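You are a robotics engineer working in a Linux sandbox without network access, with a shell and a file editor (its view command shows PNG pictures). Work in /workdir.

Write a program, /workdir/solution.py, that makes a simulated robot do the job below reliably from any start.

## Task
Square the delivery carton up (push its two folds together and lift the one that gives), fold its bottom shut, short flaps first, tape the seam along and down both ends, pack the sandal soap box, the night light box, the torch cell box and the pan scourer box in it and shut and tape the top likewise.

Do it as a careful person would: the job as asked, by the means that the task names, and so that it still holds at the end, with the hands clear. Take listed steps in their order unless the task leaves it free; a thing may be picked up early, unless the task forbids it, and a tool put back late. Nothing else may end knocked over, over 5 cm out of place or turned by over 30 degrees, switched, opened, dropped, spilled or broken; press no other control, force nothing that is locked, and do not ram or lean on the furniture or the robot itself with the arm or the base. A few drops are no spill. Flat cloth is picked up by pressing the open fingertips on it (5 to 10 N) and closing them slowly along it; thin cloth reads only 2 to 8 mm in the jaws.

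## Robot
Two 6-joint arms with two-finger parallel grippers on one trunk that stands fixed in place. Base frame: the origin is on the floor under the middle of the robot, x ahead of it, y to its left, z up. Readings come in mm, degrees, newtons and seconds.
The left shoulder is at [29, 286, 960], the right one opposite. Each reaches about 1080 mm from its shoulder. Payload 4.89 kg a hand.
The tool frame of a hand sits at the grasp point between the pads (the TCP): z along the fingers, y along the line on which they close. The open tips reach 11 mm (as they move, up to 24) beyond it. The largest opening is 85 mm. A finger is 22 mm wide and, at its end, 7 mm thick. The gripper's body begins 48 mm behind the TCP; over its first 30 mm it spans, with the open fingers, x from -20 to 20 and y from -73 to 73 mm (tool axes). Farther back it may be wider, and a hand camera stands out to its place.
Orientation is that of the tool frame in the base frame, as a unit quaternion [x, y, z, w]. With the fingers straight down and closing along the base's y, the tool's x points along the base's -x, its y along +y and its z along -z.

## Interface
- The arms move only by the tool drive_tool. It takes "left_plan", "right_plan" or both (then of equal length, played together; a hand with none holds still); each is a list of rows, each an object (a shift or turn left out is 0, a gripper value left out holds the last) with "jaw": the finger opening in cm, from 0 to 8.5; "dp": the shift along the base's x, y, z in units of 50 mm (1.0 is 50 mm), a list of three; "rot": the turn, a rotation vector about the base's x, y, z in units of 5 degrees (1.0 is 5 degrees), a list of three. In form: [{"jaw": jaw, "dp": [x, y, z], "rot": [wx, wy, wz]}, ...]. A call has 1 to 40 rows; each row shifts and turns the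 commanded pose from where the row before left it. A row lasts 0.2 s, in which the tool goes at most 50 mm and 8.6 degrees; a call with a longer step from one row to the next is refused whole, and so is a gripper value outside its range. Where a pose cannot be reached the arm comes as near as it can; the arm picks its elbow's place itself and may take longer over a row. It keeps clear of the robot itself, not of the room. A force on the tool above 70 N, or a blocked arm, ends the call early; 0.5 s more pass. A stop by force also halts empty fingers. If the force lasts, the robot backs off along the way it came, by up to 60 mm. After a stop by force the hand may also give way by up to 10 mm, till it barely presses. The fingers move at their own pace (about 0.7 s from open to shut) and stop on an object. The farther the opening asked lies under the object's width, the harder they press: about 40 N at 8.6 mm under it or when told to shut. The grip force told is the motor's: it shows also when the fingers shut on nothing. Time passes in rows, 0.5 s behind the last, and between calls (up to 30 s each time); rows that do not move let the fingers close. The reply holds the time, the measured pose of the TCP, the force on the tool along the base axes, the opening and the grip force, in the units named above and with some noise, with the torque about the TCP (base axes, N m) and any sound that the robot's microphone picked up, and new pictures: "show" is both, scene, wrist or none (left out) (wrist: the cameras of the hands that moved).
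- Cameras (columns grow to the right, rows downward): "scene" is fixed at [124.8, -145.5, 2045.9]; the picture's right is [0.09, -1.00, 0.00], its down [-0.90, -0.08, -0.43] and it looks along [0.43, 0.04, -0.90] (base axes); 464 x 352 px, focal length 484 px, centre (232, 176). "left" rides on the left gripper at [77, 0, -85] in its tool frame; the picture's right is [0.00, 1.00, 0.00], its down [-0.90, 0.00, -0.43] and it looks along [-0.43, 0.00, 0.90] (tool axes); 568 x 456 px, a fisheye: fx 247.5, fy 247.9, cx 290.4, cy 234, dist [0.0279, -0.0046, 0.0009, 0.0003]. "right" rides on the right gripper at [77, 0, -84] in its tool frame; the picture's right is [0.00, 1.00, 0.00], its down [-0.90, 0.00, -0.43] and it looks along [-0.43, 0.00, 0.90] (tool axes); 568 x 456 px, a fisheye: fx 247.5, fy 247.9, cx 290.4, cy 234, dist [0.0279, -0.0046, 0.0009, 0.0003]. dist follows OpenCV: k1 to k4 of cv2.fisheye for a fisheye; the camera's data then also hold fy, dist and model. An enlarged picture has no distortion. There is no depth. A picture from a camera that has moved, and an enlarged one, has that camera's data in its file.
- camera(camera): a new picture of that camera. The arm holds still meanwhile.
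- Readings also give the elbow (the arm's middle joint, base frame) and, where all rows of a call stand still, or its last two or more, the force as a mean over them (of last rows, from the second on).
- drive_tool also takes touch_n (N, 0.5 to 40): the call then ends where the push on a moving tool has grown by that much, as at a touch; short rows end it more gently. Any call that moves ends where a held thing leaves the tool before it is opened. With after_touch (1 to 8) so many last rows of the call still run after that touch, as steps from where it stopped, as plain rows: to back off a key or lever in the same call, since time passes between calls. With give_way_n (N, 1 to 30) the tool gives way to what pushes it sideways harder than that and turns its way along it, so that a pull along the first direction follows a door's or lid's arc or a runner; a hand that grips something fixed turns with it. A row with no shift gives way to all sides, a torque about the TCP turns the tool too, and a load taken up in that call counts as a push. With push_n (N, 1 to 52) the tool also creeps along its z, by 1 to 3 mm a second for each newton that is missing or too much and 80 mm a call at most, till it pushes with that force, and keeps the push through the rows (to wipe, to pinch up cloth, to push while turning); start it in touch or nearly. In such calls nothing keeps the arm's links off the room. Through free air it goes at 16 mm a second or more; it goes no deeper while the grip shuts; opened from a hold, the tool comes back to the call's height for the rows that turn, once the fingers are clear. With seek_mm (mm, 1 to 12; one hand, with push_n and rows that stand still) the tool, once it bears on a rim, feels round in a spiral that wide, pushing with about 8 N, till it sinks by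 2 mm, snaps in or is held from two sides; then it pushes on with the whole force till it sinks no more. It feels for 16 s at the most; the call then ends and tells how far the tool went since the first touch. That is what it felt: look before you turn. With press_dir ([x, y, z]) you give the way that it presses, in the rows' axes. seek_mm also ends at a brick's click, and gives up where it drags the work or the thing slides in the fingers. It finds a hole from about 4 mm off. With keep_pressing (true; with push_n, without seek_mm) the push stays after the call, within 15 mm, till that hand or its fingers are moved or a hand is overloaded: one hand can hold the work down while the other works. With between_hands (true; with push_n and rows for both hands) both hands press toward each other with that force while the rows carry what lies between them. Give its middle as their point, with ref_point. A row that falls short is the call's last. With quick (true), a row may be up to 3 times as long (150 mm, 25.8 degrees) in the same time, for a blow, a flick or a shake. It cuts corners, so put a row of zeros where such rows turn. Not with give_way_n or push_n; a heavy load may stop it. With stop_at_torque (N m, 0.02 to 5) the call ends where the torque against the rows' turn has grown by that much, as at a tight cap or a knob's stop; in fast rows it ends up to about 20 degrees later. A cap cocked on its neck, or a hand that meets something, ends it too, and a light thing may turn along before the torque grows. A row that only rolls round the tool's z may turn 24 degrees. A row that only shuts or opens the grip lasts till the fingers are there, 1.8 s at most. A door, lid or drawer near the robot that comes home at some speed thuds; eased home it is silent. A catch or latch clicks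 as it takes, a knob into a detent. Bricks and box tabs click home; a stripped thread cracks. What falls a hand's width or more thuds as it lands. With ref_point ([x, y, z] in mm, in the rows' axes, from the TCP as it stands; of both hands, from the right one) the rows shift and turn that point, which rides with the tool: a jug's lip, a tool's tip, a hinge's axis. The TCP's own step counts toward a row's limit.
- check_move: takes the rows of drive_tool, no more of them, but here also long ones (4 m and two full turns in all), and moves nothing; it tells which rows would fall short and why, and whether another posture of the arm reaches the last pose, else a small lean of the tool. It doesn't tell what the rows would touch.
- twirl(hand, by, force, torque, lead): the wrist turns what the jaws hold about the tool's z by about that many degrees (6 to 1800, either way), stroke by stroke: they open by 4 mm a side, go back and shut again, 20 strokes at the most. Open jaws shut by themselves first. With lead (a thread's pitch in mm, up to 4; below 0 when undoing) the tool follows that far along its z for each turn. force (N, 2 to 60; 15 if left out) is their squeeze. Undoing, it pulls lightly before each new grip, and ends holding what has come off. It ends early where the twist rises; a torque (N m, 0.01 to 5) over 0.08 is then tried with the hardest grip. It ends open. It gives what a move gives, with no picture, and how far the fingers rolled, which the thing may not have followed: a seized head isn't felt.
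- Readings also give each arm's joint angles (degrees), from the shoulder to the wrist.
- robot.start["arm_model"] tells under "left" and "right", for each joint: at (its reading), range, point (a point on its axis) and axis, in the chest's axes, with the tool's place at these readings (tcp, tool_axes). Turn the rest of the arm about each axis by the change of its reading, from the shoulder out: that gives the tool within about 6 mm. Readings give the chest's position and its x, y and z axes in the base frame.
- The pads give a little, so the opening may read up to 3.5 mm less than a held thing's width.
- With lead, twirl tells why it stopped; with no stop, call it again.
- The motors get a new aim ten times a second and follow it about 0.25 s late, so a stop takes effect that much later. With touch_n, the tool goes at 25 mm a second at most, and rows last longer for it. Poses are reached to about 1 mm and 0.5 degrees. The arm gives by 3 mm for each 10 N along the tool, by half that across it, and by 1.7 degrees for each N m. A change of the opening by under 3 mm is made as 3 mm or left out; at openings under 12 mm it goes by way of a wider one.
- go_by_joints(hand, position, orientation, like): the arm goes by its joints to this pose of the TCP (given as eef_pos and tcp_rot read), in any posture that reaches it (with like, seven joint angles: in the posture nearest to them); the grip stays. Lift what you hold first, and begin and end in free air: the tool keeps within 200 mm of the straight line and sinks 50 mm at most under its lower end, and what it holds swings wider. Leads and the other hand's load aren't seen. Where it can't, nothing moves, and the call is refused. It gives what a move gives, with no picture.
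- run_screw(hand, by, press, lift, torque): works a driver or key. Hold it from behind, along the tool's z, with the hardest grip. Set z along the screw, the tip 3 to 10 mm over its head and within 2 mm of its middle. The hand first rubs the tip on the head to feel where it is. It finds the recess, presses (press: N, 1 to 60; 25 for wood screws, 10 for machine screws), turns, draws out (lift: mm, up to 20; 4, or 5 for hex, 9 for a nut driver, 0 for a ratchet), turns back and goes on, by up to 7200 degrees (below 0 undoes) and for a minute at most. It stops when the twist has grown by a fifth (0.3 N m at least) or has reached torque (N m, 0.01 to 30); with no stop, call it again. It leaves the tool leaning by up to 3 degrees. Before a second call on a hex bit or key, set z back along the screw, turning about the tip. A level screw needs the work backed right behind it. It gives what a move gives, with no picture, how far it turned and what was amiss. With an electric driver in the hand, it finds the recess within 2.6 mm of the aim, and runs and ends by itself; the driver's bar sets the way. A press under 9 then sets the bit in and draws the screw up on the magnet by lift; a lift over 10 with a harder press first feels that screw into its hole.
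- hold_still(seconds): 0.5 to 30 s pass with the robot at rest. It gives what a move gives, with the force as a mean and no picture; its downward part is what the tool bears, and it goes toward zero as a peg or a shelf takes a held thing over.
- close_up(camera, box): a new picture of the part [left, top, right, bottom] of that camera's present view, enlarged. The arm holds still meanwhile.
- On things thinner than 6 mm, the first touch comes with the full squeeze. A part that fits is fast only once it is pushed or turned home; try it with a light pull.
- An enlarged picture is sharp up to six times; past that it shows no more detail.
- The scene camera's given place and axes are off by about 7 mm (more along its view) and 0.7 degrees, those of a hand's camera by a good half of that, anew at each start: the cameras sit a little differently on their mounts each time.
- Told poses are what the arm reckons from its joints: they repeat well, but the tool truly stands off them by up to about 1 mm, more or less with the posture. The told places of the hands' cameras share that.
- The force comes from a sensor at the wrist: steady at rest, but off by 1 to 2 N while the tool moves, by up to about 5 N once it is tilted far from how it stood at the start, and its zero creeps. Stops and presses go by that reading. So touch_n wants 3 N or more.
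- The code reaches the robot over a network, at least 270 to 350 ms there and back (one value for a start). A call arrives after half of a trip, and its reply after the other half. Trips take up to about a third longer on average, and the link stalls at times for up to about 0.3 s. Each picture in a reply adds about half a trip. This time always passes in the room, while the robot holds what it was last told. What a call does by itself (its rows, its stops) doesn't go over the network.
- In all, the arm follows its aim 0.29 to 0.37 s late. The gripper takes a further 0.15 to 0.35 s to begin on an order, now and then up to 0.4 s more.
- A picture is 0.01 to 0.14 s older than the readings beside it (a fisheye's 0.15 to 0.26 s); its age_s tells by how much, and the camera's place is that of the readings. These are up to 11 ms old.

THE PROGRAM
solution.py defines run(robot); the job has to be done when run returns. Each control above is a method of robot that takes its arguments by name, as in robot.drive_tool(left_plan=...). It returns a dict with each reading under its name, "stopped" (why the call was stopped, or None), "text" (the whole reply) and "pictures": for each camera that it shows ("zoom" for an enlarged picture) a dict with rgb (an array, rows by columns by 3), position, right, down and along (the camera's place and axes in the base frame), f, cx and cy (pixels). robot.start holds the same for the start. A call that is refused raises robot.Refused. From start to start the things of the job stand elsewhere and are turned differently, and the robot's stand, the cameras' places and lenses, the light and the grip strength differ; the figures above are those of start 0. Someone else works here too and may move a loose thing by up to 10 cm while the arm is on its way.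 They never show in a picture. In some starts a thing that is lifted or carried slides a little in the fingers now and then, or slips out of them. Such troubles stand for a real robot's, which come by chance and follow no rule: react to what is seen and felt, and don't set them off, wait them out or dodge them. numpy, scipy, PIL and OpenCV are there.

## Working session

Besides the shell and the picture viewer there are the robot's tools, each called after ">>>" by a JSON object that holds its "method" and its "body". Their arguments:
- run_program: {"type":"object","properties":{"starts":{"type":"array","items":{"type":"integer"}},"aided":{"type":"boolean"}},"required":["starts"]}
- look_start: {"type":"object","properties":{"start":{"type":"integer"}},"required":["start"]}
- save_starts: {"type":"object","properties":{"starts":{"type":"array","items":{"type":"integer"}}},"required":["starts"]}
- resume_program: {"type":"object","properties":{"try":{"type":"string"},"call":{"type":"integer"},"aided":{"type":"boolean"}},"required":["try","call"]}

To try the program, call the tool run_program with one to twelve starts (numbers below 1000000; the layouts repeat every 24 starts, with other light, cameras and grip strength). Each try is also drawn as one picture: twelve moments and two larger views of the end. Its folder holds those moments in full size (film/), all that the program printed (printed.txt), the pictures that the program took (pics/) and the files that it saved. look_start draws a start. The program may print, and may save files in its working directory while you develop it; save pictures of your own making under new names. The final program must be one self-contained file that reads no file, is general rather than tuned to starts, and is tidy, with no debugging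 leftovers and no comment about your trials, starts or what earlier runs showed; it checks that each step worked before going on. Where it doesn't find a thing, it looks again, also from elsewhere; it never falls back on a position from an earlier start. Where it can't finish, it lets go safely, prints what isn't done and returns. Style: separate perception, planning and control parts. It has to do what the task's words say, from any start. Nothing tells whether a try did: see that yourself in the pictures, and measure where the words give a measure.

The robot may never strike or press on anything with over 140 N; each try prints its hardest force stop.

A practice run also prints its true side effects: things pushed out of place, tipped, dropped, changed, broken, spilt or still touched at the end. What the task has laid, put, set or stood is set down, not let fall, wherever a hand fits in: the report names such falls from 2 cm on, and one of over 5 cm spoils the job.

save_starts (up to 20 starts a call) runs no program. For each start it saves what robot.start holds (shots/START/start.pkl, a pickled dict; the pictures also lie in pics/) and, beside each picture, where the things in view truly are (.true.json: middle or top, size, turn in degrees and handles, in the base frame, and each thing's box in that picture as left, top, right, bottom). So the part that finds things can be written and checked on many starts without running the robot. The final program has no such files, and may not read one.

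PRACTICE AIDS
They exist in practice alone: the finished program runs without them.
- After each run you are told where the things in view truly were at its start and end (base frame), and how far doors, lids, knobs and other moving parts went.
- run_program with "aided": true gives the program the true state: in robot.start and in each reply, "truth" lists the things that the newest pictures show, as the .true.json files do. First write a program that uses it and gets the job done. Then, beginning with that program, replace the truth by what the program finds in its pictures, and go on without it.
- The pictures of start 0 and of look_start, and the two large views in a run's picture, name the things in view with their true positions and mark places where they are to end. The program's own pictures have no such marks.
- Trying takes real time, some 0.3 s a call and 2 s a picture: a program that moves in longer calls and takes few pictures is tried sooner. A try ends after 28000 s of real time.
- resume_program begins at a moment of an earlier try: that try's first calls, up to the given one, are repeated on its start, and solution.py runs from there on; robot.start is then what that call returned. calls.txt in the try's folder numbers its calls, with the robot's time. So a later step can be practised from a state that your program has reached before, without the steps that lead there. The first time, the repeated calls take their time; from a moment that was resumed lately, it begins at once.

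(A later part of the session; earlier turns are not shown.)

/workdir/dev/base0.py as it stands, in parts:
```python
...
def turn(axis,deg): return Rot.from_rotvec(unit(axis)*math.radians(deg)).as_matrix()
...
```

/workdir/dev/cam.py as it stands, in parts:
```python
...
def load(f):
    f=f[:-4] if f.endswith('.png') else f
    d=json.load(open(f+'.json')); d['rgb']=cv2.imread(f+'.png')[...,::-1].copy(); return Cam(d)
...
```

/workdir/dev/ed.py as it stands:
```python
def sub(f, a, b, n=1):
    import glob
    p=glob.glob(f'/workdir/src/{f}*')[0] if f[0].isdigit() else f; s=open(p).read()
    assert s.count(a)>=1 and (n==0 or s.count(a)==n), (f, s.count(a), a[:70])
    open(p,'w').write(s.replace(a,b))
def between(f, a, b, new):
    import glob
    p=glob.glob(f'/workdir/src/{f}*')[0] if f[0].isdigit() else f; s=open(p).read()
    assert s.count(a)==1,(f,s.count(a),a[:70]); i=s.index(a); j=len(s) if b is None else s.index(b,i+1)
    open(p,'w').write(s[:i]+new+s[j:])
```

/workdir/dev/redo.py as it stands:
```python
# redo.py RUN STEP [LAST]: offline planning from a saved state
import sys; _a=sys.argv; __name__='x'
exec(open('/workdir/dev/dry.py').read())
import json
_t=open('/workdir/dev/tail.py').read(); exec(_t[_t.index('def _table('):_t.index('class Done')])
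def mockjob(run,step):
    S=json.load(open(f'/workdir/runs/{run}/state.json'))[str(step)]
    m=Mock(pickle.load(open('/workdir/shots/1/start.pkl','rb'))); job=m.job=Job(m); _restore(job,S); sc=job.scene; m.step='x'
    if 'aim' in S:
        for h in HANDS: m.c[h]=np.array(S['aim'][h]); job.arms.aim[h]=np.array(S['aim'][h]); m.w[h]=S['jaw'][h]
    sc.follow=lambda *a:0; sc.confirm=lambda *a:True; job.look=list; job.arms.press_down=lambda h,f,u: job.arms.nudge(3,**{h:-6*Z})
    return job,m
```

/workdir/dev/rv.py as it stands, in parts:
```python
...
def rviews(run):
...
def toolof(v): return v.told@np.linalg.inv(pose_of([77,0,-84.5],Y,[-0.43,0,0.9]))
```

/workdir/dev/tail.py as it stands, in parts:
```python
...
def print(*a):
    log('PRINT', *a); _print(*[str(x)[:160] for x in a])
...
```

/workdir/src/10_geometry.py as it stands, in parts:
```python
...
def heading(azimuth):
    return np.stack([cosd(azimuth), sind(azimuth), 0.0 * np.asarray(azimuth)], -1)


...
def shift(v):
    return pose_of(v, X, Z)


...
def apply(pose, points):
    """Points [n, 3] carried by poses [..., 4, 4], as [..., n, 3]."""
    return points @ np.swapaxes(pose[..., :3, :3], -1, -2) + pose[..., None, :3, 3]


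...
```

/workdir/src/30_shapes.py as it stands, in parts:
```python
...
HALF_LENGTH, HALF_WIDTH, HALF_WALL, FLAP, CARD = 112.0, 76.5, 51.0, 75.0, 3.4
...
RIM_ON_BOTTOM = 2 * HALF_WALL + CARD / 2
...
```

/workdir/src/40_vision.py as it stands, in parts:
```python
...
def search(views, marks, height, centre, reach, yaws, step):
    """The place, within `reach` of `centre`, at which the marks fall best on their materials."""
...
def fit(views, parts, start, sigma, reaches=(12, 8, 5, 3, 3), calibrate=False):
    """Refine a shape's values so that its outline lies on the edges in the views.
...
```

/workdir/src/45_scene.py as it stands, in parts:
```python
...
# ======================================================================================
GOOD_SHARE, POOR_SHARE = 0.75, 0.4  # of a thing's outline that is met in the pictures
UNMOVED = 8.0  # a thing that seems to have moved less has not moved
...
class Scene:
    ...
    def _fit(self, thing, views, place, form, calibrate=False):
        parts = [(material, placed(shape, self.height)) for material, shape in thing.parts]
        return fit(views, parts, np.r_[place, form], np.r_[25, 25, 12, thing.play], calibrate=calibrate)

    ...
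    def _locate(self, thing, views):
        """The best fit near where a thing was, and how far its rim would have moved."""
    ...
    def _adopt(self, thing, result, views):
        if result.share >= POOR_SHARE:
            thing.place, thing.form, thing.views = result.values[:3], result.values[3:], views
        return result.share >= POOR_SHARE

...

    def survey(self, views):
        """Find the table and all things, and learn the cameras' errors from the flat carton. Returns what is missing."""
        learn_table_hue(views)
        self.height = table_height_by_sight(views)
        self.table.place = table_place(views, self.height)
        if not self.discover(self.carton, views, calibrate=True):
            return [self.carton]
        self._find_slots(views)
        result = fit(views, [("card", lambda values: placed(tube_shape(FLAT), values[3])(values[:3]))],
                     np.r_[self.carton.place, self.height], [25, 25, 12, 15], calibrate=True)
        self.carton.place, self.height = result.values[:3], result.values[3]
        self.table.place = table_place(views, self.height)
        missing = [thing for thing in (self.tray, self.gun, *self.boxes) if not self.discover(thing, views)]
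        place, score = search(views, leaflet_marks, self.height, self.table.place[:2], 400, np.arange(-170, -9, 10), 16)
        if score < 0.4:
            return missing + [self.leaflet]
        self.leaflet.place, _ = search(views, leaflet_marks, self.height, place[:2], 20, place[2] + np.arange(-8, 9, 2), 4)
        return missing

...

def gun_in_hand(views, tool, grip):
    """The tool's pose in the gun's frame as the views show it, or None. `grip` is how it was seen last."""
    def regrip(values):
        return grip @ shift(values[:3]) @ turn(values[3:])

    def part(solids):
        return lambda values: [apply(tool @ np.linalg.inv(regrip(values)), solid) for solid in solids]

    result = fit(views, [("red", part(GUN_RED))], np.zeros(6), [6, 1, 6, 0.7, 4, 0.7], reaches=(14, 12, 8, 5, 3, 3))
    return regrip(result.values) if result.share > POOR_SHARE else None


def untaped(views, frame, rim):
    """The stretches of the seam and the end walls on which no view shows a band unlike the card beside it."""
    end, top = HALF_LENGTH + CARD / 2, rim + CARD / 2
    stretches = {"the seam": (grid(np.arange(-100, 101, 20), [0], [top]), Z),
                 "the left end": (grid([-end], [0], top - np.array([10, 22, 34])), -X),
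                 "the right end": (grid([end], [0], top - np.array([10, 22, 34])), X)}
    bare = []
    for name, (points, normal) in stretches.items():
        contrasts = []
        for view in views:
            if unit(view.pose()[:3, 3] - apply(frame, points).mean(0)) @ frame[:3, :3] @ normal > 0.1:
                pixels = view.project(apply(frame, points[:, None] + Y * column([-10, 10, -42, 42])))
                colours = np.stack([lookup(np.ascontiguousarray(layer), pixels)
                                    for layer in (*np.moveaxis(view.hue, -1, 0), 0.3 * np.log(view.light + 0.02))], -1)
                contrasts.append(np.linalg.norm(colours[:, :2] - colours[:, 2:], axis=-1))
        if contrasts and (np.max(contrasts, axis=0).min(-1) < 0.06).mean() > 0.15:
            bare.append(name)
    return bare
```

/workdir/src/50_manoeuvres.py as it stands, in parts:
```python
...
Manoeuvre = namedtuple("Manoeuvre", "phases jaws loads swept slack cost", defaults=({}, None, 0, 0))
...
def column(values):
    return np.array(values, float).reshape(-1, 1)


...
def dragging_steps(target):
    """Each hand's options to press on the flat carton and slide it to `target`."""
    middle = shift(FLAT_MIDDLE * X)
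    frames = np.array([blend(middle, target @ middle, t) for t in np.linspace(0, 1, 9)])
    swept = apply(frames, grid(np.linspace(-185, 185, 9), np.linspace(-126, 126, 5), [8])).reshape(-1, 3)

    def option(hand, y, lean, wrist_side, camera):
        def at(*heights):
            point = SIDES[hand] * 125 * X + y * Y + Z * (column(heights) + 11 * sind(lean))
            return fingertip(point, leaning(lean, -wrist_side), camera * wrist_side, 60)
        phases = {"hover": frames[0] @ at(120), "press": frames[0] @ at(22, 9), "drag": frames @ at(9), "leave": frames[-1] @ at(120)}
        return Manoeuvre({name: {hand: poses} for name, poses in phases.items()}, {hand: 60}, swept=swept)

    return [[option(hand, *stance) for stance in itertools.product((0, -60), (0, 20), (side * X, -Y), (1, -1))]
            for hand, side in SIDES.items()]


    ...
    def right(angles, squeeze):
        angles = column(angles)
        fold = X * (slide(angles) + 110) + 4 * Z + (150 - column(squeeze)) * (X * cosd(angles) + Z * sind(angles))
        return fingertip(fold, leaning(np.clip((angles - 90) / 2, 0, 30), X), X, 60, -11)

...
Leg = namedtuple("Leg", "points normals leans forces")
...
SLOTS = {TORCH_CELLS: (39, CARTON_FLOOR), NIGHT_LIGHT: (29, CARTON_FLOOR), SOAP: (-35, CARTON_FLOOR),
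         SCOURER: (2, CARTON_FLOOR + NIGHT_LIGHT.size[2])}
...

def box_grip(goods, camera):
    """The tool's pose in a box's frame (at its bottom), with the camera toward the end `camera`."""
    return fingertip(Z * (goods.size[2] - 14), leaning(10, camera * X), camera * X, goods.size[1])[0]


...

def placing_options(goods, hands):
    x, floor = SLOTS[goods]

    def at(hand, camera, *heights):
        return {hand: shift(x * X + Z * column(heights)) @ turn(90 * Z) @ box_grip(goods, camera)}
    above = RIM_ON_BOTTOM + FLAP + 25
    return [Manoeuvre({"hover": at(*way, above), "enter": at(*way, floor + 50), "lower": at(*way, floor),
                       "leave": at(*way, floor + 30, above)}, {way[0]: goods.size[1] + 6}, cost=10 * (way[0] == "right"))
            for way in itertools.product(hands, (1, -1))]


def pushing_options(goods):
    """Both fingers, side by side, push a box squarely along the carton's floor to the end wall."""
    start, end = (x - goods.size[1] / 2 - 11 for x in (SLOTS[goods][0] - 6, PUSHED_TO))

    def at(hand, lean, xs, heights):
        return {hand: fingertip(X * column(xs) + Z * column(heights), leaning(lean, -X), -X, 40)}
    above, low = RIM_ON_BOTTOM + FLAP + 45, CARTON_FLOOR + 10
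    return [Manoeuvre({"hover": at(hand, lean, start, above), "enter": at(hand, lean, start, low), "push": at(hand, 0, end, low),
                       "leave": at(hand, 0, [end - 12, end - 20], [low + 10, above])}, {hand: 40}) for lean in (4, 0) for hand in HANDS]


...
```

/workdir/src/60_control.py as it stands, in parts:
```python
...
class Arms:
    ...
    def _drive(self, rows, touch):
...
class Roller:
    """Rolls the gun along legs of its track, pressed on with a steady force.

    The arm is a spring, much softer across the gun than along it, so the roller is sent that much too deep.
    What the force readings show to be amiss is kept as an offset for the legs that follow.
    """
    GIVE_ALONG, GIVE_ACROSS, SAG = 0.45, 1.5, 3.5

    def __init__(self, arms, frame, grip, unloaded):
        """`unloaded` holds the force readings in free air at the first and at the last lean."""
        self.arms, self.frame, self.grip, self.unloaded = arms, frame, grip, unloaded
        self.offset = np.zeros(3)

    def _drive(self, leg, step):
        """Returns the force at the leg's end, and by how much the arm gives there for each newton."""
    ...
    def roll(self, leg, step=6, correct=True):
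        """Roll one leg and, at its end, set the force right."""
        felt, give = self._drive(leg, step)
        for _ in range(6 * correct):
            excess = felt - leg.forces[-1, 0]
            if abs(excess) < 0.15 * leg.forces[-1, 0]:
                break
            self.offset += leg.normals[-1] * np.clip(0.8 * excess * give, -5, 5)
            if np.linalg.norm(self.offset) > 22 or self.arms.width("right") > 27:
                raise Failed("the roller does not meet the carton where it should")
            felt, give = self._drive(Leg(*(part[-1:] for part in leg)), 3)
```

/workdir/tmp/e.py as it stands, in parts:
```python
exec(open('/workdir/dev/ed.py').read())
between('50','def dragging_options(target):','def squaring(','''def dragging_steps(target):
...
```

```bash
cd /workdir && cat > dev/tapestat.py <<'E'
import sys,glob,re
for f in sorted(sum([glob.glob(f'/workdir/runs/{p}*/log.txt') for p in sys.argv[1:]],[])):
    for sec in re.split(r'\n(?=== )',open(f).read()):
        if 'roller at' not in sec: continue
        out=[];last=None;snap=False
        for l in sec.split('\n'):
            if 'snap' in l: snap=True
            m=re.search(r'roller at (\[.*?\]) lean (\S+) want (\S+) felt (\S+) offset \[(.*)\]',l)
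            if m:
                if m[1]!=last: out.append('%.0f'%float(m[4]))
                last=m[1]; off=m[5]
                if snap: out.append('SNAP'); snap=False
        print(f.split('/')[-2][2:],sec[3:5],*out,'LATE' if snap else '','off',*[round(float(x)) for x in off.split()[::2]],'FAIL' if 'PRINT Could' in sec else '')
E
python3 dev/tapestat.py 038 039
```

```text
8_start24 6  6 7 9 15 9 8 6 SNAP 7 7 SNAP  off 2 -1 
8_start24 15 4 7 10 13 8 6 8 7 8 SNAP  off -4 -4 
8_start27 6  6 6 16 12 8 7 6 8 8 SNAP  off 0 0 
8_start27 15 5 7 14 16 8 7 10 8 8 SNAP  off -5 0 
8_start36 6  4 6 10 14 9 7 8 8 7 SNAP  off -8 -1 
8_start36 15 4 7 9 13 9 7 8 8 7 SNAP  off -6 -2 
8_start44 6  6 6 15 12 8 7 8 8 8 SNAP  off -4 0 
8_start44 15 5 6 15 13 6 4 8 8 8 SNAP  off -4 -1 
8_start45 6  6 6 13 14 8 8 8 8 8 SNAP  off -4 1 
9_start26 6  5 6 11 15 8 7 7 8 7 SNAP  off -1 -1 
9_start26 15 6 5 12 15 8 7 8 7 8 SNAP  off -3 -1 
9_start29 6  6 6 10 16 9 8 -1 LATE off 19 0 FAIL
9_start29 6  4 6 10 12 8 7 -1 LATE off 19 -2 FAIL
9_start32 6  7 6 12 12 9 8 8 8 8 SNAP  off -2 -1 
9_start32 15 6 6 11 13 7 8 9 10 9 SNAP  off -4 -2 
9_start33 6  6 6 11 14 9 6 7 8 7 SNAP  off 0 0 
9_start33 15 6 6 12 14 8 8 7 8 8 SNAP  off -3 0 
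9_start35 6  6 6 12 14 8 8 8 8 8 SNAP  off -4 -2 
9_start35 15 5 7 10 12 11 8 11 9 9 SNAP  off -6 -2 
9_start37 6  5 6 15 14 6 7 6 7 8 SNAP  off -2 0 
9_start37 15 4 6 11 12 8 7 9 8 8 SNAP  off -7 -2 
9_start40 6  3 6 11 14 8 6 7 7 8 SNAP  off -8 -3 
9_start40 15 5 6 10 15 8 7 10 10 9 SNAP  off -6 -2 
9_start46 6  5 8 9 11 11 7 8 8 8 SNAP  off -3 -2 
9_start46 15 4 7 9 13 10 6 7 8 9 SNAP  off -6 -1 
```

```bash
cd /workdir && python3 - <<'E'
exec(open('/workdir/dev/ed.py').read())
sub('50','itertools.product((0, -60), (0, 20)','itertools.product((0, -60, 60), (0, 20)')
between('50','def placing_options(goods, hands):','def pushing_options','''def placing_options(goods, hands, grip):
    x, floor = SLOTS[goods]

    def at(hand, camera, *heights):
        return {hand: shift(x * X + Z * column(heights)) @ turn(90 * camera * Z) @ grip}
    above = RIM_ON_BOTTOM + FLAP + 25
    return [Manoeuvre({"hover": at(*way, above), "enter": at(*way, floor + 50), "lower": at(*way, floor),
                       "leave": at(*way, floor + 30, above)}, {way[0]: goods.size[1] + 6}, cost=10 * (way[0] == "right"))
            for way in itertools.product(hands, (1, -1))]


''')
sub('50','def box_grip(goods, camera):','def box_grip(goods, camera=1):')
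sub('60','GIVE_ALONG, GIVE_ACROSS, SAG = 0.45, 1.5, 3.5','GIVE_ALONG, GIVE_ACROSS, SAG = 0.45, 1.5, 5.0')
sub('60','''        """Roll one leg and, at its end, set the force right."""
        felt, give = self._drive(leg, step)
''','''        """Roll one leg and, at its end, set the force right. Returns the force with which it arrived."""
        felt, give = self._drive(leg, step)
        on_arrival = felt
''')
sub('60','''            felt, give = self._drive(Leg(*(part[-1:] for part in leg)), 3)
''','''            felt, give = self._drive(Leg(*(part[-1:] for part in leg)), 3)
        return on_arrival
''')
between('45','def gun_in_hand','def untaped','''def grip_as_seen(views, tool, grip, material, solids):
    """The tool's pose in the frame of the thing that it holds, or None. `grip` is how it was seen last."""
    def regrip(values):
        return grip @ shift(values[:3]) @ turn(values[3:])

    parts = [(material, lambda values: [apply(tool @ np.linalg.inv(regrip(values)), solid) for solid in solids])]
    for slide, pivot in itertools.product((0, 15, -15), (0, -12, 12)):
        result = fit(views, parts, np.array([slide, 0, 0, 0, pivot, 0]), [6, 1, 6, 0.7, 4, 0.7], reaches=(14, 12, 8, 5, 3, 3))
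        if result.share > POOR_SHARE:
            return regrip(result.values)
    return None


''')
sub('45','''    def survey(self, views):''','''    def glance(self, things, views):
        """Take note of those things that the views plainly show elsewhere. Returns whether there are any."""
        gone = [thing for thing in things if self._fit(thing, views, thing.place, thing.form).share < POOR_SHARE]
        found = [(thing, *self._locate(thing, views)) for thing in gone]
        return any([self._adopt(thing, result, []) for thing, result, shifted in found
                    if shifted > 2 * UNMOVED and result.share > FAIR_SHARE and result.spread[:2].max() < 1.5])

    def survey(self, views):''')
sub('45','GOOD_SHARE, POOR_SHARE = 0.75, 0.4','GOOD_SHARE, FAIR_SHARE, POOR_SHARE = 0.75, 0.6, 0.4')
E
cat > tmp/t.py <<'E'
import sys; A=sys.argv[1:]; sys.argv=['x']
exec(open('/workdir/dev/rv.py').read())
import collections
rng=np.random.default_rng(0); C=collections.Counter(); T=0;N=0
for run in ['039_start%s'%s for s in A]:
    V=rviews(run); S=json.load(open(f'/workdir/runs/{run}/state.json')); L=open(f'/workdir/runs/{run}/log.txt').read()
    for m in re.finditer(r'((?:  \d+ cam \w+\n)+)    locate ([a-z ]+) \[[^\n]*\n    confirm',L):
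        cs=[int(x) for x in re.findall(r'(\d+) cam',m[1])]; step=max(int(k) for k in S if S[k]['call']<cs[0])
        job,_=mockjob(run,step); sc=job.scene; views=[V[c] for c in cs]
        for th in [sc.gun,sc.tray]+sc.boxes*('box' in m[2]):
            if th.name==m[2] or th.place is None or (th is sc.gun and step in(6,15)): continue
            if min(np.linalg.norm(toolof(v)[:2,3]-th.place[:2]) for v in views)>330: continue
            p=th.place.copy(); t0=time.time(); r=sc.glance([th],views); T+=time.time()-t0
            if r: print('FALSE',run,step,cs,th.name,th.place-p)
            th.place=p+np.r_[heading(rng.uniform(0,360))[:2]*rng.uniform(40,100),rng.uniform(-15,15)]
            r=sc.glance([th],views); e=np.linalg.norm((th.place-p)[:2]); C[th.name if th.size>50 else 'box','miss' if not r else 'ok' if e<12 else 'wrong']+=1; th.place=p
print(sorted(C.items()),T/len(A))
E
(OMP_NUM_THREADS=1 python3 tmp/t.py 26 37 & OMP_NUM_THREADS=1 python3 tmp/t.py 40 46; wait)
```

```text
[(('box', 'miss'), 2), (('box', 'ok'), 10), (('tape gun', 'miss'), 10), (('tape gun', 'ok'), 12), (('tray', 'miss'), 16), (('tray', 'ok'), 8)] 4.539573907852173
[(('box', 'miss'), 1), (('box', 'ok'), 11), (('tape gun', 'miss'), 14), (('tape gun', 'ok'), 9), (('tray', 'miss'), 35), (('tray', 'ok'), 11)] 6.455634117126465
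```

```bash
cd /workdir && wc -l src/* && cat src/70_job.py
```

```text
    18 src/00_head.py
    87 src/10_geometry.py
   101 src/20_robot.py
    94 src/30_shapes.py
   302 src/40_vision.py
   192 src/45_scene.py
   388 src/50_manoeuvres.py
   192 src/55_planner.py
   159 src/60_control.py
   552 src/70_job.py
  2085 total
# ======================================================================================
# The job
# ======================================================================================
SURVEY = [{"left": (560, 120, 1150, 180), "right": (560, -440, 1150, 180)},
          {"left": (580, 0, 1090, 90), "right": (580, -340, 1090, 270)},
          {"left": (580, 0, 1090, 250), "right": (580, -360, 1090, 110)}]
WORK_YAWS = np.arange(-100, -19, 10)
Hold = namedtuple("Hold", "thing grip balls")


class NoPlace(Failed):
    """A thing cannot be brought to any place that suits what is to be done."""


class Worker:
    """Looking, travelling and approaching: what all steps of the job have in common."""

    def __init__(self, robot):
        self.arms, self.scene = Arms(robot), Scene()
        self.cameras = {name: Camera() for name in (*HANDS, "scene")}
        self.held = {}
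        self.reserved = {}  # places that are kept free for the gun

    def space(self, handled=None):
        kept = [] if handled is self.scene.gun else self.reserved.values()
        return Space(self.scene, handled, [apply(planar(place, self.scene.height), solid) for place in kept for solid in GUN_BULK])

    def look(self, cameras):
        return [View(self.arms.picture(name), self.cameras[name]) for name in cameras]

    def take(self, hand, thing, grip, balls):
        self.held[hand] = Hold(thing, grip, balls)
        self.arms.carrying.add(hand)

    def release(self, hand, jaw):
        self.held.pop(hand, None)
        self.arms.carrying.discard(hand)
        self.arms.set_jaws(**{hand: jaw})

    def travel(self, goals, jaws=None, keep=()):
        """Bring hands through free air to their goals. A hand with none goes to rest, unless it is to `keep` still."""
        arms = self.arms
        goals = {**REST, **{hand: arms.aim[hand] for hand in keep}, **goals}
        jaws = {hand: jaw for hand, jaw in (jaws or {}).items() if hand not in self.held}
        widest = {hand: max(jaws.get(hand, 0), min(arms.width(hand), 85)) for hand in HANDS}
        loads = {hand: load_of(hold.balls, hold.grip) for hand, hold in self.held.items()}
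        way = Space(self.scene, absent=[hold.thing for hold in self.held.values()]).route(arms.aim, goals, widest, loads, keep)
        arms.jaw.update(jaws)
        arms.glide(way, 36 if self.held else 48)
        arms.forget_aims([hand for hand in HANDS if hand not in keep])

    def survey_views(self, offset=0 * Z):
        """Pictures of the whole table, from above all that stands on it."""
        arms, views = self.arms, []
        for stations in SURVEY:
            goals = {hand: pose_of(station[:3] + offset, heading(station[3]), -Z) for hand, station in stations.items()}
            if self.scene.table.place is None:
                arms.glide(overhead_way(arms.aim, goals), 48)
            else:
                self.travel(goals, dict(left=85, right=85))
            views += self.look(HANDS)
        return views

    def view_from(self, distance, **lookouts):
        """Pictures taken by hands, each of its own point and from one of its azimuths."""
        space, goals = self.space(), {}
        for hand, (target, azimuths) in lookouts.items():
            plan, margin = space.best(lookout_options(hand, target, distance, azimuths), np.eye(4), self.arms.aim)
            if margin > 5:
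                goals[hand] = plan.phases["hover"][hand][0]
                space.idle[hand] = arm_body(hand, goals[hand], 85)
        self.travel(goals, dict(left=85, right=85))
        return self.look(goals)

    def inspect(self, thing):
        """Find a thing anew, from farther and farther off. Returns how far it has moved."""
        scene, views = self.scene, []
        hands = HANDS if thing is scene.carton else ["right" if thing is scene.gun else "left"]
        hands = [hand for hand in hands if hand not in self.held]
        target = apply(scene.pose(thing), np.vstack(thing.solids())).mean(0)
        for distance, azimuths in ((330, (135, 110, 160, 80)), (430, (80, 110, 50, 160))):
            views += self.view_from(distance, **{hand: (target, -SIDES[hand] * np.array(azimuths)) for hand in hands})
            if len(views) > (thing is scene.carton):
                shifted = scene.follow(thing, views)
                if shifted is not None:
                    return shifted
        if not scene.discover(thing, self.survey_views()):
            raise Failed(f"the {thing.name} is not to be seen")
        return math.inf

    def choose(self, thing, options):
        plan, margin = self.space(thing).best(options, self.scene.pose(thing), self.arms.aim)
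        if margin < -6:
            raise Failed(f"there is no room to work on the {thing.name}")
        return plan

    def approach(self, thing, options):
        """Hover over a thing and make sure that it is still there. `options` makes the manoeuvres to choose from."""
        trusted = False
        for _ in range(5):
            plan = self.choose(thing, options())
            self.travel({hand: poses[0] for hand, poses in plan.phases["hover"].items()}, plan.jaws)
            shifted = 0 if trusted else self.scene.confirm(thing, self.look(plan.phases["hover"]))
            if shifted is None:
                trusted = self.inspect(thing) < UNMOVED
            elif shifted <= UNMOVED:
                again = self.choose(thing, options())
                if all(rows_between(poses[0], self.arms.aim[hand], 25) < 1 for hand, poses in again.phases["hover"].items()):
                    return again
                return plan
        raise Failed(f"the {thing.name} does not keep still")

    def find_place(self, thing, places, solids, wishes, gap, way_there):
        """The best place for a thing to which one of the manoeuvres `way_there(target)` can bring it.

        A wish is a list of steps that are to be done there; a later wish is a humbler one.
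        """
        space, pose = self.space(thing), self.scene.pose(thing)
        for steps in wishes:
            enough = 3 if steps is wishes[-1] else 14
            for place, margin in itertools.islice(space.ranked_places(places, solids, steps, gap), 60):
                target = np.linalg.inv(pose) @ planar(place, self.scene.height)
                if margin > enough and space.best(way_there(target), pose)[1] > min(enough, 8):
                    return place
        raise NoPlace(f"there is no place to work on the {thing.name}")

    def back_off(self):
        """Raise the hands clear of whatever they were at, as far as the shelf lets them."""
        arms = self.arms
        arms.forget_aims()
        if self.scene.table.place is None:
            return
        overhead = Space(self.scene, absent=[thing for thing in self.scene.things() if thing is not self.scene.table])
        for height in (20, 40, 60):
            lifts = {}
            for (hand, aim), way in itertools.product(arms.aim.items(), (Z, Z - X)):
                if aim[2, 3] < 1150 and overhead.margin(arm_body(hand, shift(height * way) @ aim, 85), touching=True) > 0:
                    lifts.setdefault(hand, height * way)
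            if lifts:
                arms.nudge(15, touch=30, **lifts)


class Job(Worker):
    def __init__(self, robot):
        super().__init__(robot)
        self.middle = LYING  # the height of the middle of the carton's walls
        self.bend = 0  # how many times the short flaps have been bent on this end of the carton
        self.gun_home = None  # where the gun belongs while it is parked elsewhere

    @property
    def rim(self):
        return self.middle + HALF_WALL

    def steps(self):
        def shutting(end):
            return [(f"fold the {end} shut", self.shut_flaps), (f"tape the {end}", self.tape_seam)]

        return [("find the things", self.find_things), ("make the tape gun ready", self.ready_gun),
                ("make room round the carton", self.make_room), ("square the carton up", self.square_up),
                ("stand the carton up", self.stand_up), *shutting("bottom"),
                ("lay the carton on its side", self.lay_down), ("set the carton on its bottom", self.set_upright),
                ("open the top", self.splay_flaps),
                *[(f"pack the {box.name}", functools.partial(self.pack, box)) for box in self.scene.boxes],
                *shutting("top"), ("put the tape gun back", self.return_gun), ("clear the hands", lambda: self.travel({}))]

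    # ---- finding ----
    def find_things(self):
        scene, views = self.scene, []
        drawn_in = {hand: X * min(0, 560 - aim[0, 3]) for hand, aim in self.arms.aim.items()}  # from under the shelf
        self.arms.move({hand: moved(aim[None], drawn_in[hand], drawn_in[hand] + Z * (1150 - aim[2, 3]))
                        for hand, aim in self.arms.aim.items()}, 30)
        for offset in (0 * Z, -80 * Y + 60 * Z, -90 * X + 90 * Y):
            scene.table.place = None
            views += self.survey_views(offset)
            views += self.look(["scene"])
            missing = scene.survey(views)
            if not missing:
                break
        else:
            raise Failed("not to be seen: " + ", ".join(thing.name for thing in missing))
        plan = self.choose(scene.carton, feeling_options())
        (hand, ready), = plan.phases["ready"].items()
        self.travel({hand: plan.phases["hover"][hand][0]}, plan.jaws)
        self.arms.move({hand: ready}, 20, settle=2)
        if not self.arms.nudge(2, touch=4, **{hand: -45 * Z}):
            raise Failed("the table is not where it seemed to be")
        self.arms.wait(0.5)
        scene.correct_height(self.arms.measured(hand)[2, 3] - tip_length(60), views)
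        self.arms.move(plan.phases["hover"])

    # ---- squaring ----
    def make_room(self):
        """Slide the flat carton to where it can be squared, if it does not lie there already."""
        arms, scene, carton = self.arms, self.scene, self.scene.carton
        steps = [squaring_options(FLAT)]

        def options(target):
            return self.space(carton).paired(dragging_steps(target), scene.pose(carton))

        for _ in range(4):
            if self.space(carton).room_for(steps, scene.pose(carton)) > 2:
                return
            places = places_near(carton.place, 180, 20, np.arange(-130, -29, 10), FLAT_MIDDLE)
            try:
                place = self.find_place(carton, places, carton.solids(), [steps], 10, options)
            except NoPlace:
                self.park_gun(100)
                continue
            plan = self.approach(carton, lambda: options(np.linalg.inv(scene.pose(carton)) @ planar(place, scene.height)))
            unloaded = {hand: arms.force(hand) for hand in HANDS}
            arms.move({hand: poses[:1] for hand, poses in plan.phases["press"].items()})
            arms.move(plan.phases["press"], 3, settle=2)
            sunk = {hand: arms.press_down(hand, 7, unloaded[hand]) for hand in HANDS}
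            arms.move({hand: shift(-sunk[hand] * Z) @ poses for hand, poses in plan.phases["drag"].items()}, 7)
            arms.move(plan.phases["leave"])
            carton.place = place
            self.inspect(carton)
        raise Failed("the flat carton does not slide")

    def square_up(self):
        arms, carton = self.arms, self.scene.carton
        if len(carton.form):
            self.inspect(carton)
        angle = carton.form[0] if len(carton.form) else FLAT
        plan = self.approach(carton, lambda: squaring_options(angle))
        if arms.move(plan.phases["ready"], 12, touch=15):
            raise Failed("a hand met something beside the carton")
        carton.become([("card", tube_shape)], [90], [20], others=[[FLAT], [30], [60]])
        arms.move(plan.phases["squeeze"], 4)
        if arms.move(plan.phases["lift"], 6, touch=30):
            raise Failed("neither fold gives")
        arms.move(plan.phases["let go"], 15)
        arms.move(plan.phases["bend"], 7)
        arms.wait(20)
        arms.move(plan.phases["leave"], 12)
        corner = np.linalg.inv(self.scene.pose(carton)) @ plan.phases["lift"]["left"][-1] @ [-11, 0, tip_length(60), 1]
        carton.place = carton.place + (corner[0] + 117) * heading(carton.place[2])
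        self.inspect(carton)
        if abs(carton.form[0] - 90) > 5:
            raise Failed("the carton does not stay square")

    # ---- turning the carton ----
    def bring(self, steps, later=()):
        """Move the carton, if need be, to where these steps can be done, and if possible the later ones too."""
        carton = self.scene.carton
        if self.space(carton).room_for(steps, self.scene.pose(carton)) < 2:
            self.carry(0, self.middle, carton.solids(), [[*later, *steps], steps][not later:])
            self.inspect(carton)

    def turn_carton(self, turns, middle, solids, wishes):
        """Give the carton a quarter turn that leaves its walls' middle at the height `middle`."""
        try:
            self.carry(turns, middle, solids, wishes)
        except NoPlace:
            self.bring(carrying_steps(self.middle, np.eye(4), middle, turns))
            self.carry(turns, middle, solids, wishes)

    def carry(self, turns, middle, solids, wishes):
        """Clamp the carton between the hands, turn it and set it down at the best place for what follows."""
        arms, scene, carton = self.arms, self.scene, self.scene.carton

        def options(target):
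            return self.space(carton).paired(carrying_steps(self.middle, target, middle, turns), scene.pose(carton))

        places = places_near(carton.place, 250, 25, WORK_YAWS)
        place = self.find_place(carton, places, solids, [steps + landing_steps(middle, turns) for steps in wishes], 25, options)
        plan = self.approach(carton, lambda: options(np.linalg.inv(scene.pose(carton)) @ planar(place, scene.height)))

        def squeeze(along):
            return (arms.force("right") - arms.force("left") - unloaded) @ along / 2

        arms.move({hand: poses[:1] for hand, poses in plan.phases["near"].items()}, settle=2)
        unloaded = arms.force("right") - arms.force("left")
        arms.move(plan.phases["near"], 6)
        arms.move(plan.phases["squeeze"], 2, settle=2)
        if squeeze(heading(carton.place[2])) < 8:
            arms.move({hand: poses[::-1] for hand, poses in plan.phases["near"].items()}, 8)
            raise Failed("the hands have no hold on the carton")
        arms.move(plan.phases["carry"], 14)
        arms.move(plan.phases["lower"], 8)
        arms.move(plan.phases["release"], 5)
        arms.move(plan.phases["leave"])
        carton.place, carton.views, self.middle = place, [], middle

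    def stand_up(self):
        folding, taping = folding_steps(RIM_ON_FLAPS), taping_steps(RIM_ON_FLAPS)
        self.turn_carton(1, ON_FLAPS, standing_shape(RIM_ON_FLAPS, 0, 0, 0, 0), [taping + folding, folding, []])
        self.expect_flaps(0, 0)

    def lay_down(self):
        self.turn_carton(-1, LYING, lying_shape(1), [carrying_steps(LYING, np.eye(4), ON_BOTTOM, -1), []])
        self.scene.carton.become([("card", lying_shape(1))])
        self.inspect(self.scene.carton)

    def set_upright(self):
        if self.gun_home is not None:
            self.reserved["home"] = self.gun_home
        packing = [splaying_options(RIM_ON_BOTTOM)] + self.packing_steps(self.scene.boxes) + folding_steps(RIM_ON_BOTTOM)
        self.turn_carton(-1, ON_BOTTOM, standing_shape(RIM_ON_BOTTOM, 0, 0, -25, -25), [taping_steps(RIM_ON_BOTTOM) + packing, packing, []])
        self.bend = 0
        self.expect_flaps(0, 0)

    # ---- the flaps ----
    def assume_flaps(self, short, long):
        self.scene.carton.become([("card", functools.partial(standing_shape, self.rim))], [short, short, long, long], [4, 4, 8, 8])

    def expect_flaps(self, short, long):
        """Look at the standing carton, whose flaps should be near these angles. Returns the long flaps' angles."""
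        self.assume_flaps(short, long)
        self.inspect(self.scene.carton)
        return self.scene.carton.form[2:]

    def splay_flaps(self):
        self.bring([splaying_options(self.rim)], self.packing_steps(self.scene.boxes))
        plan = self.approach(self.scene.carton, lambda: splaying_options(self.rim))
        if self.arms.move(plan.phases["ready"], 15, touch=12) or self.arms.move(plan.phases["bend"], 6, touch=20):
            raise Failed("the long flaps do not give")
        self.arms.wait(4)
        self.arms.move(plan.phases["leave"], 20)
        if self.expect_flaps(0, -24).max() > -12:
            raise Failed("the long flaps have sprung back")

    def shut_flaps(self):
        arms, carton = self.arms, self.scene.carton
        self.bring(folding_steps(self.rim), taping_steps(self.rim))
        long = carton.form[2:].mean()
        plan = self.approach(carton, lambda: short_folding_options(self.rim, min(153 + 3 * self.bend, 160)))
        self.bend += 1
        if arms.move(plan.phases["ready"], 15, touch=12) or arms.move(plan.phases["fold"], 8, touch=25):
            raise Failed("the short flaps do not give")
        arms.move(plan.phases["bend"], 5, touch=16)
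        arms.wait(min(12 * self.bend, 30))
        arms.move(plan.phases["leave"], 20)
        self.expect_flaps(90, long)

        plan = self.approach(carton, lambda: long_folding_options(self.rim))
        if arms.move(plan.phases["ready"], 15, touch=12) or arms.move(plan.phases["begin"], 8, touch=18):
            arms.move({hand: poses[::-1] for hand, poses in plan.phases["ready"].items()}, 15)
            raise Failed("the short flaps are in the long ones' way")
        arms.move(plan.phases["fold"], 6, touch=25)
        arms.wait(8)
        arms.move(plan.phases["leave"], 20)
        if self.expect_flaps(90, 53).min() < 35:
            raise Failed("the long flaps have sprung back")

    # ---- the tape gun ----
    def grip_gun(self, options):
        arms, gun = self.arms, self.scene.gun
        plan = self.approach(gun, options)
        if arms.move(plan.phases["reach"], 12, touch=12):
            raise Failed("the fingers met something by the tape gun")
        arms.set_jaws(right=0)
        if not 15 < arms.width("right") < 26:
            arms.set_jaws(right=50)
            raise Failed("the fingers missed the tape gun's handle")
        self.take("right", gun, np.linalg.inv(self.scene.pose(gun)) @ arms.aim["right"], GUN_BALLS)
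        self.reserved["rest"] = gun.place
        return plan

    def pick_gun(self):
        plan = self.grip_gun(lambda: gun_handling_options(gun_grip(TAPING_TILT)))
        self.arms.move(plan.phases["lift"], 15, settle=2)
        self.check_gun()

    def check_gun(self):
        """See how the gun sits in the fingers now."""
        hold = self.held["right"]
        grip = gun_in_hand(self.look(["right"]), self.arms.measured("right"), hold.grip)
        if self.arms.width("right") < 12:
            raise Slipped("the tape gun has slipped out")
        if grip is None:
            raise Failed("the tape gun sits askew in the fingers")
        self.held["right"] = hold._replace(grip=grip)
        return grip

    def put_gun(self, place):
        arms, gun = self.arms, self.scene.gun
        frame = planar(place, self.scene.height)
        self.travel(dict(right=shift(110 * Z) @ frame @ self.held["right"].grip))
        grip = gun_in_hand(self.look(["right"]), arms.measured("right"), self.held["right"].grip)
        down = frame @ (self.held["right"].grip if grip is None else grip)
        arms.move(dict(right=moved(down[None], 110 * Z, 25 * Z)), 20, settle=2)
        arms.move(dict(right=moved(down[None], -4 * Z)), 2.5, touch=4)
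        gun.place, gun.views = np.array(place), []
        self.release("right", 50)
        arms.nudge(20, right=90 * Z - 25 * heading(place[2]))
        self.reserved.pop("rest", None)

    def slide_gun(self, place):
        """Returns where the gun lay."""
        scene, gun = self.scene, self.scene.gun
        plan = self.grip_gun(lambda: gun_sliding_options(np.linalg.inv(scene.pose(gun)) @ planar(place, scene.height)))
        if self.arms.move(plan.phases["slide"], 5, touch=15):
            raise Failed("the tape gun does not slide")
        gun.place, gun.views = np.array(place), []
        self.release("right", 50)
        self.arms.move(plan.phases["leave"], 20)
        return self.reserved.pop("rest")

    def park_gun(self, gap):
        """Move the gun to where the arm can take it for taping and it lies `gap` clear of everything."""
        gun = self.scene.gun
        places = places_near(gun.place, 240, 20, gun.place[2] + np.arange(-45, 46, 15))
        wishes = [[gun_handling_options(gun_grip(TAPING_TILT))]]
        former = self.slide_gun(self.find_place(gun, places, GUN_BULK, wishes, gap, gun_sliding_options))
        if self.gun_home is None:
            self.gun_home = former

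    def ready_gun(self):
        gun = self.scene.gun
        if self.space(gun).best(gun_handling_options(gun_grip(TAPING_TILT)), self.scene.pose(gun))[1] < 3:
            self.park_gun(35)

    def return_gun(self):
        if self.gun_home is not None:
            self.slide_gun(self.gun_home)
            self.gun_home = None

    # ---- taping ----
    def tape_seam(self):
        self.ready_gun()
        self.bring(taping_steps(self.rim))
        self.pick_gun()
        self.lay_tape()
        self.put_gun(self.reserved["rest"])
        carton = self.scene.carton
        ends = apply(self.scene.pose(carton), grid((-HALF_LENGTH, HALF_LENGTH), [0], [self.rim]))
        azimuths = carton.place[2] + np.array([0, -20, 20, -40, 40])
        views = self.view_from(290, left=(ends[0], azimuths + 180), right=(ends[1], azimuths))
        if self.scene.follow(carton, views) is None:
            self.inspect(carton)
        bare = untaped(views, self.scene.pose(carton), self.rim)
        if bare:
            raise Failed("the tape is missing on " + " and ".join(bare))

    def lay_tape(self):
        arms, carton, track = self.arms, self.scene.carton, roller_track(self.rim)
        grip = self.held["right"].grip
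        self.travel(dict(right=(shift(90 * Z) @ self.scene.pose(carton) @ gun_poses(track["over"], grip))[0]))
        arms.wait(0.6)
        unloaded_at_end = arms.force("right")
        self.approach(carton, lambda: tape_start_options(self.rim, grip))
        grip = self.check_gun()
        plan = self.choose(carton, tape_start_options(self.rim, grip))
        frame, unloaded = self.scene.pose(carton), arms.force("left")
        arms.move(plan.phases["hold"], 10, settle=2)
        arms.press_down("left", 22, unloaded)
        arms.move(plan.phases["ready"], 15, settle=4)
        roller = Roller(arms, frame, grip, (arms.force("right"), unloaded_at_end))
        arms.sounds = ""
        for leg in ("press", "up", "onto", "near third"):
            roller.roll(track[leg])
        arms.move(plan.phases["let go"], 15)
        self.assume_flaps(90, 90)
        self.travel({}, keep=["right"])
        for leg in ("middle third", "far third"):
            roller.roll(track[leg])

        plan = self.choose(carton, tape_end_options(self.rim, grip))
        self.travel(dict(left=plan.phases["hover"]["left"][0]), plan.jaws, keep=["right"])
        unloaded = arms.force("left")
        arms.move(plan.phases["hold"], 10, settle=2)
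        arms.press_down("left", 25, unloaded)
        for leg in ("over", "half down", "down"):
            roller.roll(track[leg], 4)
        arms.sounds = ""
        for tip in CUT_TIPS:
            if "snap" not in arms.sounds:
                roller.roll(track["cut", tip], correct=False)
        arms.nudge(6, right=-25 * frame[:3, 0])
        arms.move(plan.phases["away"], 15)
        arms.move(plan.phases["let go"], 15)

    # ---- packing ----
    def picking_hands(self, box):
        margins = {hand: self.space(box).best(picking_options(box.goods, hand), self.scene.pose(box))[1] for hand in HANDS}
        return [hand for hand in HANDS if margins[hand] > min(2, max(margins.values()) - 1)]

    def packing_steps(self, boxes):
        placing = [placing_options(box.goods, self.picking_hands(box)) for box in boxes if box.place is not None]
        return placing + [pushing_options(box.goods) for box in boxes if box.goods is TORCH_CELLS]

    def pack(self, box):
        arms, carton, goods = self.arms, self.scene.carton, box.goods
        width = goods.size[1]
        self.bring(self.packing_steps([box]), self.packing_steps(self.scene.boxes))
        if box.place is not None:
            hand, = self.choose(carton, placing_options(goods, self.picking_hands(box))).jaws
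            plan = self.approach(box, lambda: picking_options(goods, hand))
            if arms.move(plan.phases["reach"], 10, touch=8):
                raise Failed(f"the fingers met something by the {box.name}")
            arms.set_jaws(**{hand: width - 5})
            if not arms.grips(hand):
                arms.set_jaws(**{hand: width + 18})
                raise Failed(f"the fingers missed the {box.name}")
            self.take(hand, box, box_grip(goods, 1), box_balls(goods))
            arms.move(plan.phases["lift"], 15)

            plan = self.approach(carton, lambda: placing_options(goods, [hand]))
            if not arms.grips(hand):
                raise Slipped(f"the {box.name} has slipped out")
            if arms.move(plan.phases["enter"], 12, touch=6):
                raise Failed(f"the {box.name} does not go in")
            arms.move(plan.phases["lower"], 3, touch=4)
            box.place = None
            self.release(hand, width + 6)
            arms.move(plan.phases["leave"], 20)
        if goods is TORCH_CELLS:
            plan = self.approach(carton, lambda: pushing_options(goods))
            if arms.move(plan.phases["enter"], 12, touch=6):
                raise Failed(f"the {box.name} is not where it was put")
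            arms.move(plan.phases["push"], 4, touch=8)
            arms.move(plan.phases["leave"], 20)
        self.inspect(carton)

    # ---- when a step goes wrong ----
    def recover(self, trouble):
        """Get the hands clear and empty, so that a step can begin anew."""
        if isinstance(trouble, Slipped):
            for hand in list(self.held):
                self.release(hand, 85)
        self.back_off()
        for hand, (thing, grip, _) in list(self.held.items()):
            if thing is self.scene.gun:
                self.put_gun(self.reserved["rest"])
            else:
                down = self.scene.pose(thing) @ shift(TRAY_FLOOR * Z) @ grip
                self.travel({hand: shift(120 * Z) @ down})
                self.arms.move({hand: down[None]}, 5, touch=5)
                self.release(hand, self.arms.width(hand) + 18)
                self.arms.nudge(20, **{hand: 100 * Z})


def run(robot):
    job = Job(robot)
    steps = job.steps()
    for done, (name, step) in enumerate(steps):
        for tries_left in (2, 1, 0):
            try:
                step()
                break
            except (Failed, robot.Refused) as trouble:
                print(f"Could not {name}: {trouble}")
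                with contextlib.suppress(Failed, robot.Refused):
                    job.recover(trouble)
        else:
            with contextlib.suppress(Failed, robot.Refused):
                job.return_gun()
                job.travel({})
            print("Not done:", "; ".join(name for name, _ in steps[done:]))
            return
    print("The carton is packed and taped.")
```

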